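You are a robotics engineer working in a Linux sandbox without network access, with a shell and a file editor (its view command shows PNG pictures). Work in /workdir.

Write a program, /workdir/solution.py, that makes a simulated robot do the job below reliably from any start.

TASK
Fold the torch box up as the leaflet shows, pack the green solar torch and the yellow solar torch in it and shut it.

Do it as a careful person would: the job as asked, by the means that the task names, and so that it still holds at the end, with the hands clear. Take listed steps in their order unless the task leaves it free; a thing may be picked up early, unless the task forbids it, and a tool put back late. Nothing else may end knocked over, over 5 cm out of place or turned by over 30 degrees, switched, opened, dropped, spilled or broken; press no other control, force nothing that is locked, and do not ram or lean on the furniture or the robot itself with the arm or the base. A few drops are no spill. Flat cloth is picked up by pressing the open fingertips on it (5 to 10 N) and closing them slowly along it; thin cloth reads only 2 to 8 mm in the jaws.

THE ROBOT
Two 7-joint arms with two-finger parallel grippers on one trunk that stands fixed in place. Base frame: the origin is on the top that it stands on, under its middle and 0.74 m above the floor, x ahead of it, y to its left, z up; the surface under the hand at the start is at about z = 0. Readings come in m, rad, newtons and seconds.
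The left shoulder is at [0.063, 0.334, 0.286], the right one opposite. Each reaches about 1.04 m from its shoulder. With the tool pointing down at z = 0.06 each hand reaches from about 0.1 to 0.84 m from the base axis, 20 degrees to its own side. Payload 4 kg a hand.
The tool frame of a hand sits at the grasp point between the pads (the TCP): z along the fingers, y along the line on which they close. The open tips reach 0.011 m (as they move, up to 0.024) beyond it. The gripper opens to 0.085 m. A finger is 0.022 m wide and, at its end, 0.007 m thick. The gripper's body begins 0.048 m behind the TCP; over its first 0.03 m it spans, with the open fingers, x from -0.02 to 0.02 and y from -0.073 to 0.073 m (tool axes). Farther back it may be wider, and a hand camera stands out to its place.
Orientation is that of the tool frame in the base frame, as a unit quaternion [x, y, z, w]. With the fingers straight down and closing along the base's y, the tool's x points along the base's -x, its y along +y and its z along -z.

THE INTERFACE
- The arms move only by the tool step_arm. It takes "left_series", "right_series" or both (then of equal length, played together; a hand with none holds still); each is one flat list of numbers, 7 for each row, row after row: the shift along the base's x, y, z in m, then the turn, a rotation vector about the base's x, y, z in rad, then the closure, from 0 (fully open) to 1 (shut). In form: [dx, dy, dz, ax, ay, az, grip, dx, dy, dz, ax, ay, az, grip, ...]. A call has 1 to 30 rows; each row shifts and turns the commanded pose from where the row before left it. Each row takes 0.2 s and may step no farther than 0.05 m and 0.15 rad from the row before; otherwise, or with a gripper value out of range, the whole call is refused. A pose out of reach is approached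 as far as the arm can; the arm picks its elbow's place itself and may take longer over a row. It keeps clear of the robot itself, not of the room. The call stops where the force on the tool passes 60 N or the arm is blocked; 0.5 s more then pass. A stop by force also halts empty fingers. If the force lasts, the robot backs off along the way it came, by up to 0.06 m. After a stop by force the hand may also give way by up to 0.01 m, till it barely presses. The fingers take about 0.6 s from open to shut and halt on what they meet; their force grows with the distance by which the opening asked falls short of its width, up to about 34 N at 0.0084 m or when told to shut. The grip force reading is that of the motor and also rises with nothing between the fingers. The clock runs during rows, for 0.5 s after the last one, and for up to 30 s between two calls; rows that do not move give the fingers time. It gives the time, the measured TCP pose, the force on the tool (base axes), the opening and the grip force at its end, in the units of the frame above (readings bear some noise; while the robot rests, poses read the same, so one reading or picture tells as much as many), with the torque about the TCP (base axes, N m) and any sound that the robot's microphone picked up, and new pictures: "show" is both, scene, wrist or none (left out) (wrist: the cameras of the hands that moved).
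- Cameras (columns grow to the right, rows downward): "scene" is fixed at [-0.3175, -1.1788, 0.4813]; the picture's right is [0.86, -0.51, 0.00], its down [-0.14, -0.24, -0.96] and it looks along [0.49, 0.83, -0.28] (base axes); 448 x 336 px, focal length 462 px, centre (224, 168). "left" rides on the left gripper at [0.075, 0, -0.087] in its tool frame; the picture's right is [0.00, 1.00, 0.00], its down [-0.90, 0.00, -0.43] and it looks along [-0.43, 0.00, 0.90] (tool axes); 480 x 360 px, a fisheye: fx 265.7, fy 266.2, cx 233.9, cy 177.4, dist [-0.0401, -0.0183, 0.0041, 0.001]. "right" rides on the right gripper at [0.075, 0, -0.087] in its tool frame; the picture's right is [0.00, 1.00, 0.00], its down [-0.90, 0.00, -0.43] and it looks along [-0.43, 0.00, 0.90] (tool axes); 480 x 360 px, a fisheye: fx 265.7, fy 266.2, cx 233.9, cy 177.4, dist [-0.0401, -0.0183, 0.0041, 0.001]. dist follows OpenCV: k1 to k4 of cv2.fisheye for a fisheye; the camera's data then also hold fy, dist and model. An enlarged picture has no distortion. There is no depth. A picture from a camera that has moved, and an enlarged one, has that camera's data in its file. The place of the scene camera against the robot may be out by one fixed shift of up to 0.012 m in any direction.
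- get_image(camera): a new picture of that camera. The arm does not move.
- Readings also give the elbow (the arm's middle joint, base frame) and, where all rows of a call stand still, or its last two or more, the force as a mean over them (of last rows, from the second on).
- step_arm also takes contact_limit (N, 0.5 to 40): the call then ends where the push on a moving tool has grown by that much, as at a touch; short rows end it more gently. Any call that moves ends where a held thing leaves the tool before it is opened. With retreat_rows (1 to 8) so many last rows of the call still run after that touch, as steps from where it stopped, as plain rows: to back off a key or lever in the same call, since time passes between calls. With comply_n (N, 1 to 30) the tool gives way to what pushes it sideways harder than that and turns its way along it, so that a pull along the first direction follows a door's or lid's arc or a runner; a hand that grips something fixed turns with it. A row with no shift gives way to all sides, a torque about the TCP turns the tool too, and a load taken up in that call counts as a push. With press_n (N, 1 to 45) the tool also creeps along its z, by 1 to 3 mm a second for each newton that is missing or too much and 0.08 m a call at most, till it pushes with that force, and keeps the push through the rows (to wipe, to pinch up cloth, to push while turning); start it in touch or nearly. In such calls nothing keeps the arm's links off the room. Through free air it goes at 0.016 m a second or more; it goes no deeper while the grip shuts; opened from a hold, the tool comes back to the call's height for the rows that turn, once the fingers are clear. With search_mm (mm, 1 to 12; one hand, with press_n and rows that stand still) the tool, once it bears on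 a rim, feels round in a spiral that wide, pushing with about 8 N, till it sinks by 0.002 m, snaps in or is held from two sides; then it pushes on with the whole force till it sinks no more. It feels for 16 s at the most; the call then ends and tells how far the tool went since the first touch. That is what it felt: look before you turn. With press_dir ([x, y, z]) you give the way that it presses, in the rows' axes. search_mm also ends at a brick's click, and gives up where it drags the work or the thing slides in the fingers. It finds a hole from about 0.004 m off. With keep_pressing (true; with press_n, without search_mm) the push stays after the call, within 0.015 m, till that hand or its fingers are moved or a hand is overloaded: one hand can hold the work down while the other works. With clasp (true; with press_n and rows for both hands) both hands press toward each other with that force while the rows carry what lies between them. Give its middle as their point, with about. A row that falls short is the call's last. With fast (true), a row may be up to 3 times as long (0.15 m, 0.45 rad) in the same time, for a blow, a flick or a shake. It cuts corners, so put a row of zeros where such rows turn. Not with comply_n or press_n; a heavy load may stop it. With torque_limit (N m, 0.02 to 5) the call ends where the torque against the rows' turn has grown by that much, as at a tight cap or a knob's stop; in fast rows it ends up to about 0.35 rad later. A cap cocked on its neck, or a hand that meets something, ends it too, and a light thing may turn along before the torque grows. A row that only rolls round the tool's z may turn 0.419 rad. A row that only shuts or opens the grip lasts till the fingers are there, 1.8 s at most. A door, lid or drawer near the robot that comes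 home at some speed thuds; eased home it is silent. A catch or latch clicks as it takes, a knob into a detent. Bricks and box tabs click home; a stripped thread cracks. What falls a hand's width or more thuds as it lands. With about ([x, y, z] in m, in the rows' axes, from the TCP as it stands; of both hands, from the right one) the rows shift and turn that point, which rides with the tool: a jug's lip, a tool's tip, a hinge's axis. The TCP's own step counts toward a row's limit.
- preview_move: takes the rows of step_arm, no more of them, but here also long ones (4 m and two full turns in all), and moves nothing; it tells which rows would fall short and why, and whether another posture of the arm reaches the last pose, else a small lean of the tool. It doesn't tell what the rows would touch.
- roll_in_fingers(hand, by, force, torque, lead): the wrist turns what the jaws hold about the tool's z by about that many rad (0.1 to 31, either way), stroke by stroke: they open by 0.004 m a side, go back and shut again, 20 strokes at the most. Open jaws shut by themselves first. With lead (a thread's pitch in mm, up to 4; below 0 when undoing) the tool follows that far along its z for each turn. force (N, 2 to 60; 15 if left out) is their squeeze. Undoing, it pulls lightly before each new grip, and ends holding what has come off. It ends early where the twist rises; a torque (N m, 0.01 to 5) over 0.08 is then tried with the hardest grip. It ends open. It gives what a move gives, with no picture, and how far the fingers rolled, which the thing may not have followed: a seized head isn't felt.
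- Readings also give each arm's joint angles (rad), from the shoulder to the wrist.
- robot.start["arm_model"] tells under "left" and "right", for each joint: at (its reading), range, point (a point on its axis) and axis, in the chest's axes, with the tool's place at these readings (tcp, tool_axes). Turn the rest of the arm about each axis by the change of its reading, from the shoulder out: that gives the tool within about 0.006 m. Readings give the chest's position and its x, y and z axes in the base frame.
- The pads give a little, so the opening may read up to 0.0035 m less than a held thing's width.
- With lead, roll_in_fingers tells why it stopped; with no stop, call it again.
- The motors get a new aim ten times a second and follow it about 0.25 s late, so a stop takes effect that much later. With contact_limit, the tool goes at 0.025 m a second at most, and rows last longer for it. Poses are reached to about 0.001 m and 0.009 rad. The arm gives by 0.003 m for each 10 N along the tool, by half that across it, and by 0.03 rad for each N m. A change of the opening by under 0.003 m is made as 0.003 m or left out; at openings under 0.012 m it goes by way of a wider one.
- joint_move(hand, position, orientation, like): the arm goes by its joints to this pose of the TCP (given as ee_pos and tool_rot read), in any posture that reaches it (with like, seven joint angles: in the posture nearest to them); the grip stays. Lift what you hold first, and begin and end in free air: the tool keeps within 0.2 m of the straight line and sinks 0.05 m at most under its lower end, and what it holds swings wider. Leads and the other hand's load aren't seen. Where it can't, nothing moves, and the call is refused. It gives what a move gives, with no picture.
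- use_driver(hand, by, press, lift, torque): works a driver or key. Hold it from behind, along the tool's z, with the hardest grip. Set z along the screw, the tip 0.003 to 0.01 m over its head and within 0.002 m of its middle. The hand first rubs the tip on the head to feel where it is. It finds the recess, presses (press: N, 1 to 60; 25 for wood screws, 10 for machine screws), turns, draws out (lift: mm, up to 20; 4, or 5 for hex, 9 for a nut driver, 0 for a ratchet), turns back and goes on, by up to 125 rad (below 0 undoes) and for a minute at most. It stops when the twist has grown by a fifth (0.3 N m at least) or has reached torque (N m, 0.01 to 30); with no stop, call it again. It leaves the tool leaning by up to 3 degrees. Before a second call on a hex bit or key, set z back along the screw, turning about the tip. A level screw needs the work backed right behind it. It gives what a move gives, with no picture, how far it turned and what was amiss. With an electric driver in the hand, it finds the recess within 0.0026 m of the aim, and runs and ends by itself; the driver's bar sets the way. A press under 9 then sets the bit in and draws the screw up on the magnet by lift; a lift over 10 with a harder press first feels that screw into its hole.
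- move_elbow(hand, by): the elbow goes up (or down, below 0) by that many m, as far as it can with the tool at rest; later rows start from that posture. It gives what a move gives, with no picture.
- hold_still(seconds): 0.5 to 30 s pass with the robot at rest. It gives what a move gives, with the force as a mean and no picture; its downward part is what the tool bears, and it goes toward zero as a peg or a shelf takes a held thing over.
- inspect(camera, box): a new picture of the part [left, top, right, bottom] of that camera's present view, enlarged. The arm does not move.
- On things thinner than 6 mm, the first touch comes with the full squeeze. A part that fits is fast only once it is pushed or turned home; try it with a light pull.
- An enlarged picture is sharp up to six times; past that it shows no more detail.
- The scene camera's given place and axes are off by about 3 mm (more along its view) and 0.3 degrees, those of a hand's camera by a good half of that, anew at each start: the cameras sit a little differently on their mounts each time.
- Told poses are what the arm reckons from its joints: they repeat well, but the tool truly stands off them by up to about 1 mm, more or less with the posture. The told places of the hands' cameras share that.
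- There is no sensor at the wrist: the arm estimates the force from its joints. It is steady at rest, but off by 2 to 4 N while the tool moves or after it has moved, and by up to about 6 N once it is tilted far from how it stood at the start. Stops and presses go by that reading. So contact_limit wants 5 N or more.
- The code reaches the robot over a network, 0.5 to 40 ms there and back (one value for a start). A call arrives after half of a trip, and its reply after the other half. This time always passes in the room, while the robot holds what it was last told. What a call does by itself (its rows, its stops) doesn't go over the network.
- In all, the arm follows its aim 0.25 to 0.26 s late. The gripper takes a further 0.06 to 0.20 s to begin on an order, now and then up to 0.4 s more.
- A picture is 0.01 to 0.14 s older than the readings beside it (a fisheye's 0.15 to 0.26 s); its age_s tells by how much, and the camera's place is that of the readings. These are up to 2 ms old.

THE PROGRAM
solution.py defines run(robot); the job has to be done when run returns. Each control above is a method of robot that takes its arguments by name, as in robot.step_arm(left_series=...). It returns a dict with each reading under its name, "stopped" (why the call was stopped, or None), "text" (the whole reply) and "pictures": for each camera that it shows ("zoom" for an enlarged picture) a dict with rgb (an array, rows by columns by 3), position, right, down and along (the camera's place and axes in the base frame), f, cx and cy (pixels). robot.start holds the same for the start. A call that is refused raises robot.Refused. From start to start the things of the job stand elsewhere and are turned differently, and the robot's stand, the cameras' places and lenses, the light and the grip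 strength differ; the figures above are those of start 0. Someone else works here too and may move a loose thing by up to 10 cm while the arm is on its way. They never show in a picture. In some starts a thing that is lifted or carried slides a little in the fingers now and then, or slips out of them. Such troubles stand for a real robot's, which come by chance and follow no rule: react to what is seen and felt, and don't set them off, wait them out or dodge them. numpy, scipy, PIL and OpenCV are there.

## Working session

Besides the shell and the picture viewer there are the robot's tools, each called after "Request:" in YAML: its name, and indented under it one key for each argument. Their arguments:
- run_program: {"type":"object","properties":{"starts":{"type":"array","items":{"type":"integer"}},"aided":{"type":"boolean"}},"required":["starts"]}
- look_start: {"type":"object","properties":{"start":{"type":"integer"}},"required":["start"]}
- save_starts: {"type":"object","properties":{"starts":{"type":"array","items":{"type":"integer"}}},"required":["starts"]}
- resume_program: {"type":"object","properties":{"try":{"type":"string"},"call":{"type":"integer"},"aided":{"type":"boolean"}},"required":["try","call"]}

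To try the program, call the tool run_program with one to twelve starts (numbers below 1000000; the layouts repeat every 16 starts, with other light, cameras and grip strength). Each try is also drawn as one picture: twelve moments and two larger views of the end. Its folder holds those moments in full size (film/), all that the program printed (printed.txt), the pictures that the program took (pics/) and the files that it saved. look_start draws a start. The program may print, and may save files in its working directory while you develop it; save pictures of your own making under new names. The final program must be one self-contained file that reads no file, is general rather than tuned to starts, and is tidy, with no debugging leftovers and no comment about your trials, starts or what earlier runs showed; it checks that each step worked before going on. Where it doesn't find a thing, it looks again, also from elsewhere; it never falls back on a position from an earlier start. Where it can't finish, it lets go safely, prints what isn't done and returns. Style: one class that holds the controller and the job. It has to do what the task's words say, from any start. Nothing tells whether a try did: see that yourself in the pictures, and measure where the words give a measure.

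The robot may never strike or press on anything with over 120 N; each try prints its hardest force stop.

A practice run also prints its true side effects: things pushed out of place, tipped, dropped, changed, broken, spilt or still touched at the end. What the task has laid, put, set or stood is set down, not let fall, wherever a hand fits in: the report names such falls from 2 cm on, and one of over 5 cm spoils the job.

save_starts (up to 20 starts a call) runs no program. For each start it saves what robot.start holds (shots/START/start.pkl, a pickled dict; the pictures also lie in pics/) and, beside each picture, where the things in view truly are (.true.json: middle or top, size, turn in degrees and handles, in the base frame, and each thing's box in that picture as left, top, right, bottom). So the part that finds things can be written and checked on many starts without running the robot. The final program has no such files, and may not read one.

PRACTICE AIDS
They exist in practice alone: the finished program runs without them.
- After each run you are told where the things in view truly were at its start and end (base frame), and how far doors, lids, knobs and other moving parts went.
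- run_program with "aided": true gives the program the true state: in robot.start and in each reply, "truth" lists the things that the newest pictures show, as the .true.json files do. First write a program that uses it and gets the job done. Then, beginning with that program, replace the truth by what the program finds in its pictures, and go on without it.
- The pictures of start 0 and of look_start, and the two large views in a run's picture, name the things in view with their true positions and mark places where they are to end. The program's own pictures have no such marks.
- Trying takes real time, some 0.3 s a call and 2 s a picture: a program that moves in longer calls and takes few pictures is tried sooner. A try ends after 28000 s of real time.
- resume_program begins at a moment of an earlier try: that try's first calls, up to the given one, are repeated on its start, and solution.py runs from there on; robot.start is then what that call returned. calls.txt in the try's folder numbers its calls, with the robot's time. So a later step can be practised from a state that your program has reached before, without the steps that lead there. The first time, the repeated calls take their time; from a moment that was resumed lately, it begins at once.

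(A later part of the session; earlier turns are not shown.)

Request:
run_program:
  starts: [0,8,14,23]
  aided: true

```text
start 0: the program ran to its end; ended at 80 s after 36 calls; force stops 0; side effects: none; picture: runs/043_start0/film.png
truly, at the start (base frame, m): torch box middle [0.174, -0.157, 0.001], turned 10.0 degrees; green solar torch middle [0.265, 0.233, 0.024], turned -113.0 degrees; torch box inside top [0.174, -0.156, 0.002], turned 10.0 degrees; yellow solar torch middle [0.262, -0.456, 0.024], turned -72.0 degrees; box leaflet middle [0.492, -0.079, 0.133], turned -85.0 degrees; torch box inner wall middle [0.208, -0.339, 0.001], turned to -0.0 degrees (shut 90.0, open 0.0); torch box right front ear middle [0.328, -0.24, 0.001], turned to -0.0 degrees (shut 90.0, open 0.0); torch box right side middle [0.309, -0.132, 0.001], turned to -0.0 degrees (shut 90.0, open 0.0); torch box wall top middle [0.202, -0.305, 0.001], turned to -0.0 degrees (shut 90.0, open 0.0); torch box right back ear middle [0.288, -0.025, 0.001], turned to 0.0 degrees (shut 90.0, open 0.0); torch box front wall middle [0.195, -0.27, 0.001], turned to -0.0 degrees (shut 90.0, open 0.0); torch box right lid wing middle [0.256, 0.093, 0.001], turned to 0.0 degrees (shut 90.0, open 0.0)
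truly, at the end (base frame, m): torch box middle [0.174, -0.157, 0.001], turned 10.0 degrees; green solar torch middle [0.265, 0.233, 0.024], turned -113.0 degrees; torch box inside top [0.174, -0.156, 0.002], turned 10.0 degrees; yellow solar torch middle [0.262, -0.456, 0.024], turned -72.0 degrees; mirror cone middle [0.313, 0.6, 0.009], turned -90.0 degrees; lantern globe middle [0.313, 0.72, 0.03], turned -90.0 degrees; lantern foot middle [0.263, 0.86, 0.02], turned -90.0 degrees; torch box inner wall middle [0.208, -0.339, 0.001], turned to -0.0 degrees (shut 90.0, open 0.0); torch box wall top middle [0.202, -0.305, 0.001], turned to -0.0 degrees (shut 90.0, open 0.0); torch box front wall middle [0.195, -0.27, 0.001], turned to -0.0 degrees (shut 90.0, open 0.0); torch box right front ear middle [0.328, -0.24, 0.001], turned to -0.0 degrees (shut 90.0, open 0.0)
truly, parts that move: torch box inner wall turns from 90 (shut) to 0 (open) degrees: -0 at the start, -0 to -0 on the way, -0 at the end; torch box right front ear turns from 90 (shut) to 0 (open) degrees: -0 at the start, -0 to -0 on the way, -0 at the end; torch box right side turns from 90 (shut) to 0 (open) degrees: -0 at the start, -0 to -0 on the way, -0 at the end; torch box wall top turns from 90 (shut) to 0 (open) degrees: -0 at the start, -0 to -0 on the way, -0 at the end; torch box right back ear turns from 90 (shut) to 0 (open) degrees: 0 at the start, 0 to 0 on the way, 0 at the end; torch box front wall turns from 90 (shut) to 0 (open) degrees: -0 at the start, -0 to -0 on the way, -0 at the end; torch box right lid wing turns from 90 (shut) to 0 (open) degrees: 0 at the start, 0 to 0 on the way, 0 at the end; torch box back wall turns from 90 (shut) to 0 (open) degrees: -0 at the start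, -0 to -0 on the way, -0 at the end
['lout', 'lin', 'lr180', 'lr270', 'rout', 'rin', 'rr90', 'rr180', 'rr270'] 79.6

start 8: the program ran to its end; ended at 80 s after 38 calls; force stops 0; side effects: none; picture: runs/043_start8/film.png
truly, at the start (base frame, m): torch box middle [0.0, 0.175, 0.001], turned 172.0 degrees; green solar torch middle [0.046, -0.219, 0.024], turned 100.0 degrees; torch box inside top [0.0, 0.174, 0.002], turned 172.0 degrees; yellow solar torch middle [0.043, 0.488, 0.024], turned 50.0 degrees; torch box left back ear middle [0.12, 0.048, 0.001], turned to 0.0 degrees (shut 90.0, open 0.0); torch box left side middle [0.135, 0.156, 0.001], turned to 0.0 degrees (shut 90.0, open 0.0); torch box left lid wing middle [0.092, -0.071, 0.001], turned to 0.0 degrees (shut 90.0, open 0.0); torch box left front ear middle [0.15, 0.264, 0.001], turned to -0.0 degrees (shut 90.0, open 0.0)
truly, at the end (base frame, m): torch box middle [0.0, 0.175, 0.001], turned 172.0 degrees; green solar torch middle [0.046, -0.219, 0.024], turned 100.0 degrees; torch box inside top [0.0, 0.174, 0.002], turned 172.0 degrees; yellow solar torch middle [0.043, 0.488, 0.024], turned 50.0 degrees; solar lid middle [-0.033, -0.65, 0.005], turned 90.0 degrees; torch box inner wall middle [0.025, 0.359, 0.001], turned to -0.0 degrees (shut 90.0, open 0.0)
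truly, parts that move: torch box left back ear turns from 90 (shut) to 0 (open) degrees: 0 at the start, 0 to 0 on the way, 0 at the end; torch box left side turns from 90 (shut) to 0 (open) degrees: 0 at the start, 0 to 0 on the way, 0 at the end; torch box left lid wing turns from 90 (shut) to 0 (open) degrees: 0 at the start, 0 to 0 on the way, 0 at the end; torch box left front ear turns from 90 (shut) to 0 (open) degrees: -0 at the start, -0 to -0 on the way, -0 at the end; torch box back wall turns from 90 (shut) to 0 (open) degrees: -0 at the start, -0 to -0 on the way, -0 at the end; torch box front wall turns from 90 (shut) to 0 (open) degrees: -0 at the start, -0 to -0 on the way, -0 at the end; torch box lid turns from 90 (shut) to 0 (open) degrees: 0 at the start, 0 to 0 on the way, 0 at the end; torch box wall top turns from 90 (shut) to 0 (open) degrees: -0 at the start, -0 to -0 on the way, -0 at the end
['lout', 'lin', 'lr90', 'lr180', 'lr270', 'rout', 'rin', 'rr90', 'rr180'] 80.1

start 14: the program ran to its end; ended at 79 s after 38 calls; force stops 0; side effects: none; picture: runs/043_start14/film.png
truly, at the start (base frame, m): torch box middle [0.096, -0.156, 0.001], turned 0.0 degrees; green solar torch middle [0.235, 0.358, 0.024], turned -76.0 degrees; torch box inside top [0.096, -0.155, 0.002], turned 0.0 degrees; yellow solar torch middle [0.267, -0.432, 0.024], turned -123.0 degrees; box leaflet middle [0.475, -0.033, 0.133], turned -98.0 degrees; torch box right back ear middle [0.233, -0.048, 0.001], turned to 0.0 degrees (shut 90.0, open 0.0); torch box right side middle [0.233, -0.157, 0.001], turned to -0.0 degrees (shut 90.0, open 0.0); torch box right lid wing middle [0.223, 0.074, 0.001], turned to 0.0 degrees (shut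 90.0, open 0.0); torch box right front ear middle [0.232, -0.266, 0.001], turned to -0.0 degrees (shut 90.0, open 0.0); torch box back wall middle [0.097, -0.041, 0.001], turned to -0.0 degrees (shut 90.0, open 0.0); torch box lid middle [0.097, 0.07, 0.001], turned to 0.0 degrees (shut 90.0, open 0.0)
truly, at the end (base frame, m): torch box middle [0.096, -0.156, 0.001], turned 0.0 degrees; green solar torch middle [0.235, 0.358, 0.024], turned -76.0 degrees; torch box inside top [0.096, -0.155, 0.002], turned 0.0 degrees; yellow solar torch middle [0.267, -0.432, 0.024], turned -123.0 degrees; mirror cone middle [0.313, 0.7, 0.009], turned -90.0 degrees; solar lid middle [0.183, 0.7, 0.005], turned -90.0 degrees; lantern globe middle [0.313, 0.82, 0.03], turned -90.0 degrees; lantern foot middle [0.263, 0.96, 0.02], turned -90.0 degrees; torch box inner wall middle [0.096, -0.342, 0.001], turned to -0.0 degrees (shut 90.0, open 0.0); torch box right front ear middle [0.232, -0.266, 0.001], turned to -0.0 degrees (shut 90.0, open 0.0); torch box wall top middle [0.096, -0.307, 0.001], turned to -0.0 degrees (shut 90.0, open 0.0)
truly, parts that move: torch box right back ear turns from 90 (shut) to 0 (open) degrees: 0 at the start, 0 to 0 on the way, 0 at the end; torch box right side turns from 90 (shut) to 0 (open) degrees: -0 at the start, -0 to -0 on the way, -0 at the end; torch box right lid wing turns from 90 (shut) to 0 (open) degrees: 0 at the start, 0 to 0 on the way, 0 at the end; torch box right front ear turns from 90 (shut) to 0 (open) degrees: -0 at the start, -0 to -0 on the way, -0 at the end; torch box back wall turns from 90 (shut) to 0 (open) degrees: -0 at the start, -0 to -0 on the way, -0 at the end; torch box lid turns from 90 (shut) to 0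 (open) degrees: 0 at the start, 0 to 0 on the way, 0 at the end; torch box lid flap turns from 90 (shut) to 0 (open) degrees: -0 at the start, -0 to -0 on the way, -0 at the end; torch box front wall turns from 90 (shut) to 0 (open) degrees: -0 at the start, -0 to -0 on the way, -0 at the end
['lout', 'lin', 'lr180', 'lr270', 'rout', 'rin', 'rr90', 'rr180', 'rr270'] 78.8

start 23: the program ran to its end; ended at 77 s after 38 calls; force stops 0; side effects: none; picture: runs/043_start23/film.png
truly, at the start (base frame, m): torch box middle [0.097, -0.155, 0.001], turned -177.0 degrees; green solar torch middle [0.186, -0.618, 0.024], turned 62.0 degrees; torch box inside top [0.097, -0.156, 0.002], turned -177.0 degrees; yellow solar torch middle [0.03, 0.169, 0.024], turned 95.0 degrees; solar lid middle [0.067, -0.95, 0.005], turned 90.0 degrees; mirror cone middle [-0.063, -0.95, 0.009], turned 90.0 degrees; lantern globe middle [-0.063, -1.07, 0.03], turned 90.0 degrees; torch box lid flap middle [0.113, -0.488, 0.001], turned to -0.0 degrees (shut 90.0, open 0.0); torch box left front ear middle [0.228, -0.039, 0.001], turned to -0.0 degrees (shut 90.0, open 0.0); torch box left side middle [0.234, -0.148, 0.001], turned to 0.0 degrees (shut 90.0, open 0.0)
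truly, at the end (base frame, m): torch box middle [0.097, -0.155, 0.001], turned -177.0 degrees; green solar torch middle [0.186, -0.618, 0.024], turned 62.0 degrees; torch box inside top [0.097, -0.156, 0.002], turned -177.0 degrees; yellow solar torch middle [0.03, 0.169, 0.024], turned 95.0 degrees; torch box lid flap middle [0.113, -0.488, 0.001], turned to -0.0 degrees (shut 90.0, open 0.0); torch box left lid wing middle [0.234, -0.379, 0.001], turned to 0.0 degrees (shut 90.0, open 0.0); torch box lid middle [0.108, -0.381, 0.001], turned to 0.0 degrees (shut 90.0, open 0.0); torch box left back ear middle [0.238, -0.257, 0.001], turned to 0.0 degrees (shut 90.0, open 0.0)
truly, parts that move: torch box lid flap turns from 90 (shut) to 0 (open) degrees: -0 at the start, -0 to -0 on the way, -0 at the end; torch box left front ear turns from 90 (shut) to 0 (open) degrees: -0 at the start, -0 to -0 on the way, -0 at the end; torch box left side turns from 90 (shut) to 0 (open) degrees: 0 at the start, 0 to 0 on the way, 0 at the end; torch box left lid wing turns from 90 (shut) to 0 (open) degrees: 0 at the start, 0 to 0 on the way, 0 at the end; torch box lid turns from 90 (shut) to 0 (open) degrees: 0 at the start, 0 to 0 on the way, 0 at the end; torch box inner wall turns from 90 (shut) to 0 (open) degrees: -0 at the start, -0 to -0 on the way, -0 at the end; torch box wall top turns from 90 (shut) to 0 (open) degrees: -0 at the start, -0 to -0 on the way, -0 at the end; torch box front wall turns from 90 (shut) to 0 (open) degrees: -0 at the start, -0 to -0 on the way, -0 at the end
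['lout', 'lin', 'lr180', 'lr270', 'rout', 'rin', 'rr90', 'rr180', 'rr270'] 77.2
```

```bash
cd /workdir; ls; ls dev; wc -l main.py dev/*.py; ls runs | tail -8; ls runs/043_start0 runs/043_start0/pics
```

```text
__pycache__
a.png
b.png
dev
dump.py
gripview.py
m_scene.png
main.py
mk.sh
mont.py
montage.py
ortho.py
pics
runs
shots
solution.py
start0
topdown.py
tv.py
aid.py
card.py
dump.py
e1.py
e2.py
e3.py
e4.py
e5.py
e6.py
e7.py
lib.py
main_v1.py
off.py
survey.py
t1.py
t2.py
t3.py
t4.py
t5.py
t6.py
   652 main.py
    62 dev/aid.py
    29 dev/card.py
     2 dev/dump.py
    19 dev/e1.py
    22 dev/e2.py
    35 dev/e3.py
    18 dev/e4.py
    24 dev/e5.py
    18 dev/e6.py
    13 dev/e7.py
   122 dev/lib.py
   652 dev/main_v1.py
    34 dev/off.py
    24 dev/survey.py
    14 dev/t1.py
    10 dev/t2.py
    11 dev/t3.py
    22 dev/t4.py
    11 dev/t5.py
    12 dev/t6.py
  1806 total
039_start12
040_start12
041_start12
042_start12
043_start0
043_start14
043_start23
043_start8
runs/043_start0:
calls.txt
film
film.png
pics
printed.txt
solution.py
views.pkl

runs/043_start0/pics:
000_left.json
000_left.png
000_right.json
000_right.png
000_scene.json
000_scene.png
009_left.json
009_left.png
013_left.json
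013_left.png
018_left.json
018_left.png
022_left.json
022_left.png
029_right.json
029_right.png
032_right.json
032_right.png
036_right.json
036_right.png
040_right.json
040_right.png
045_right.json
045_right.png
```

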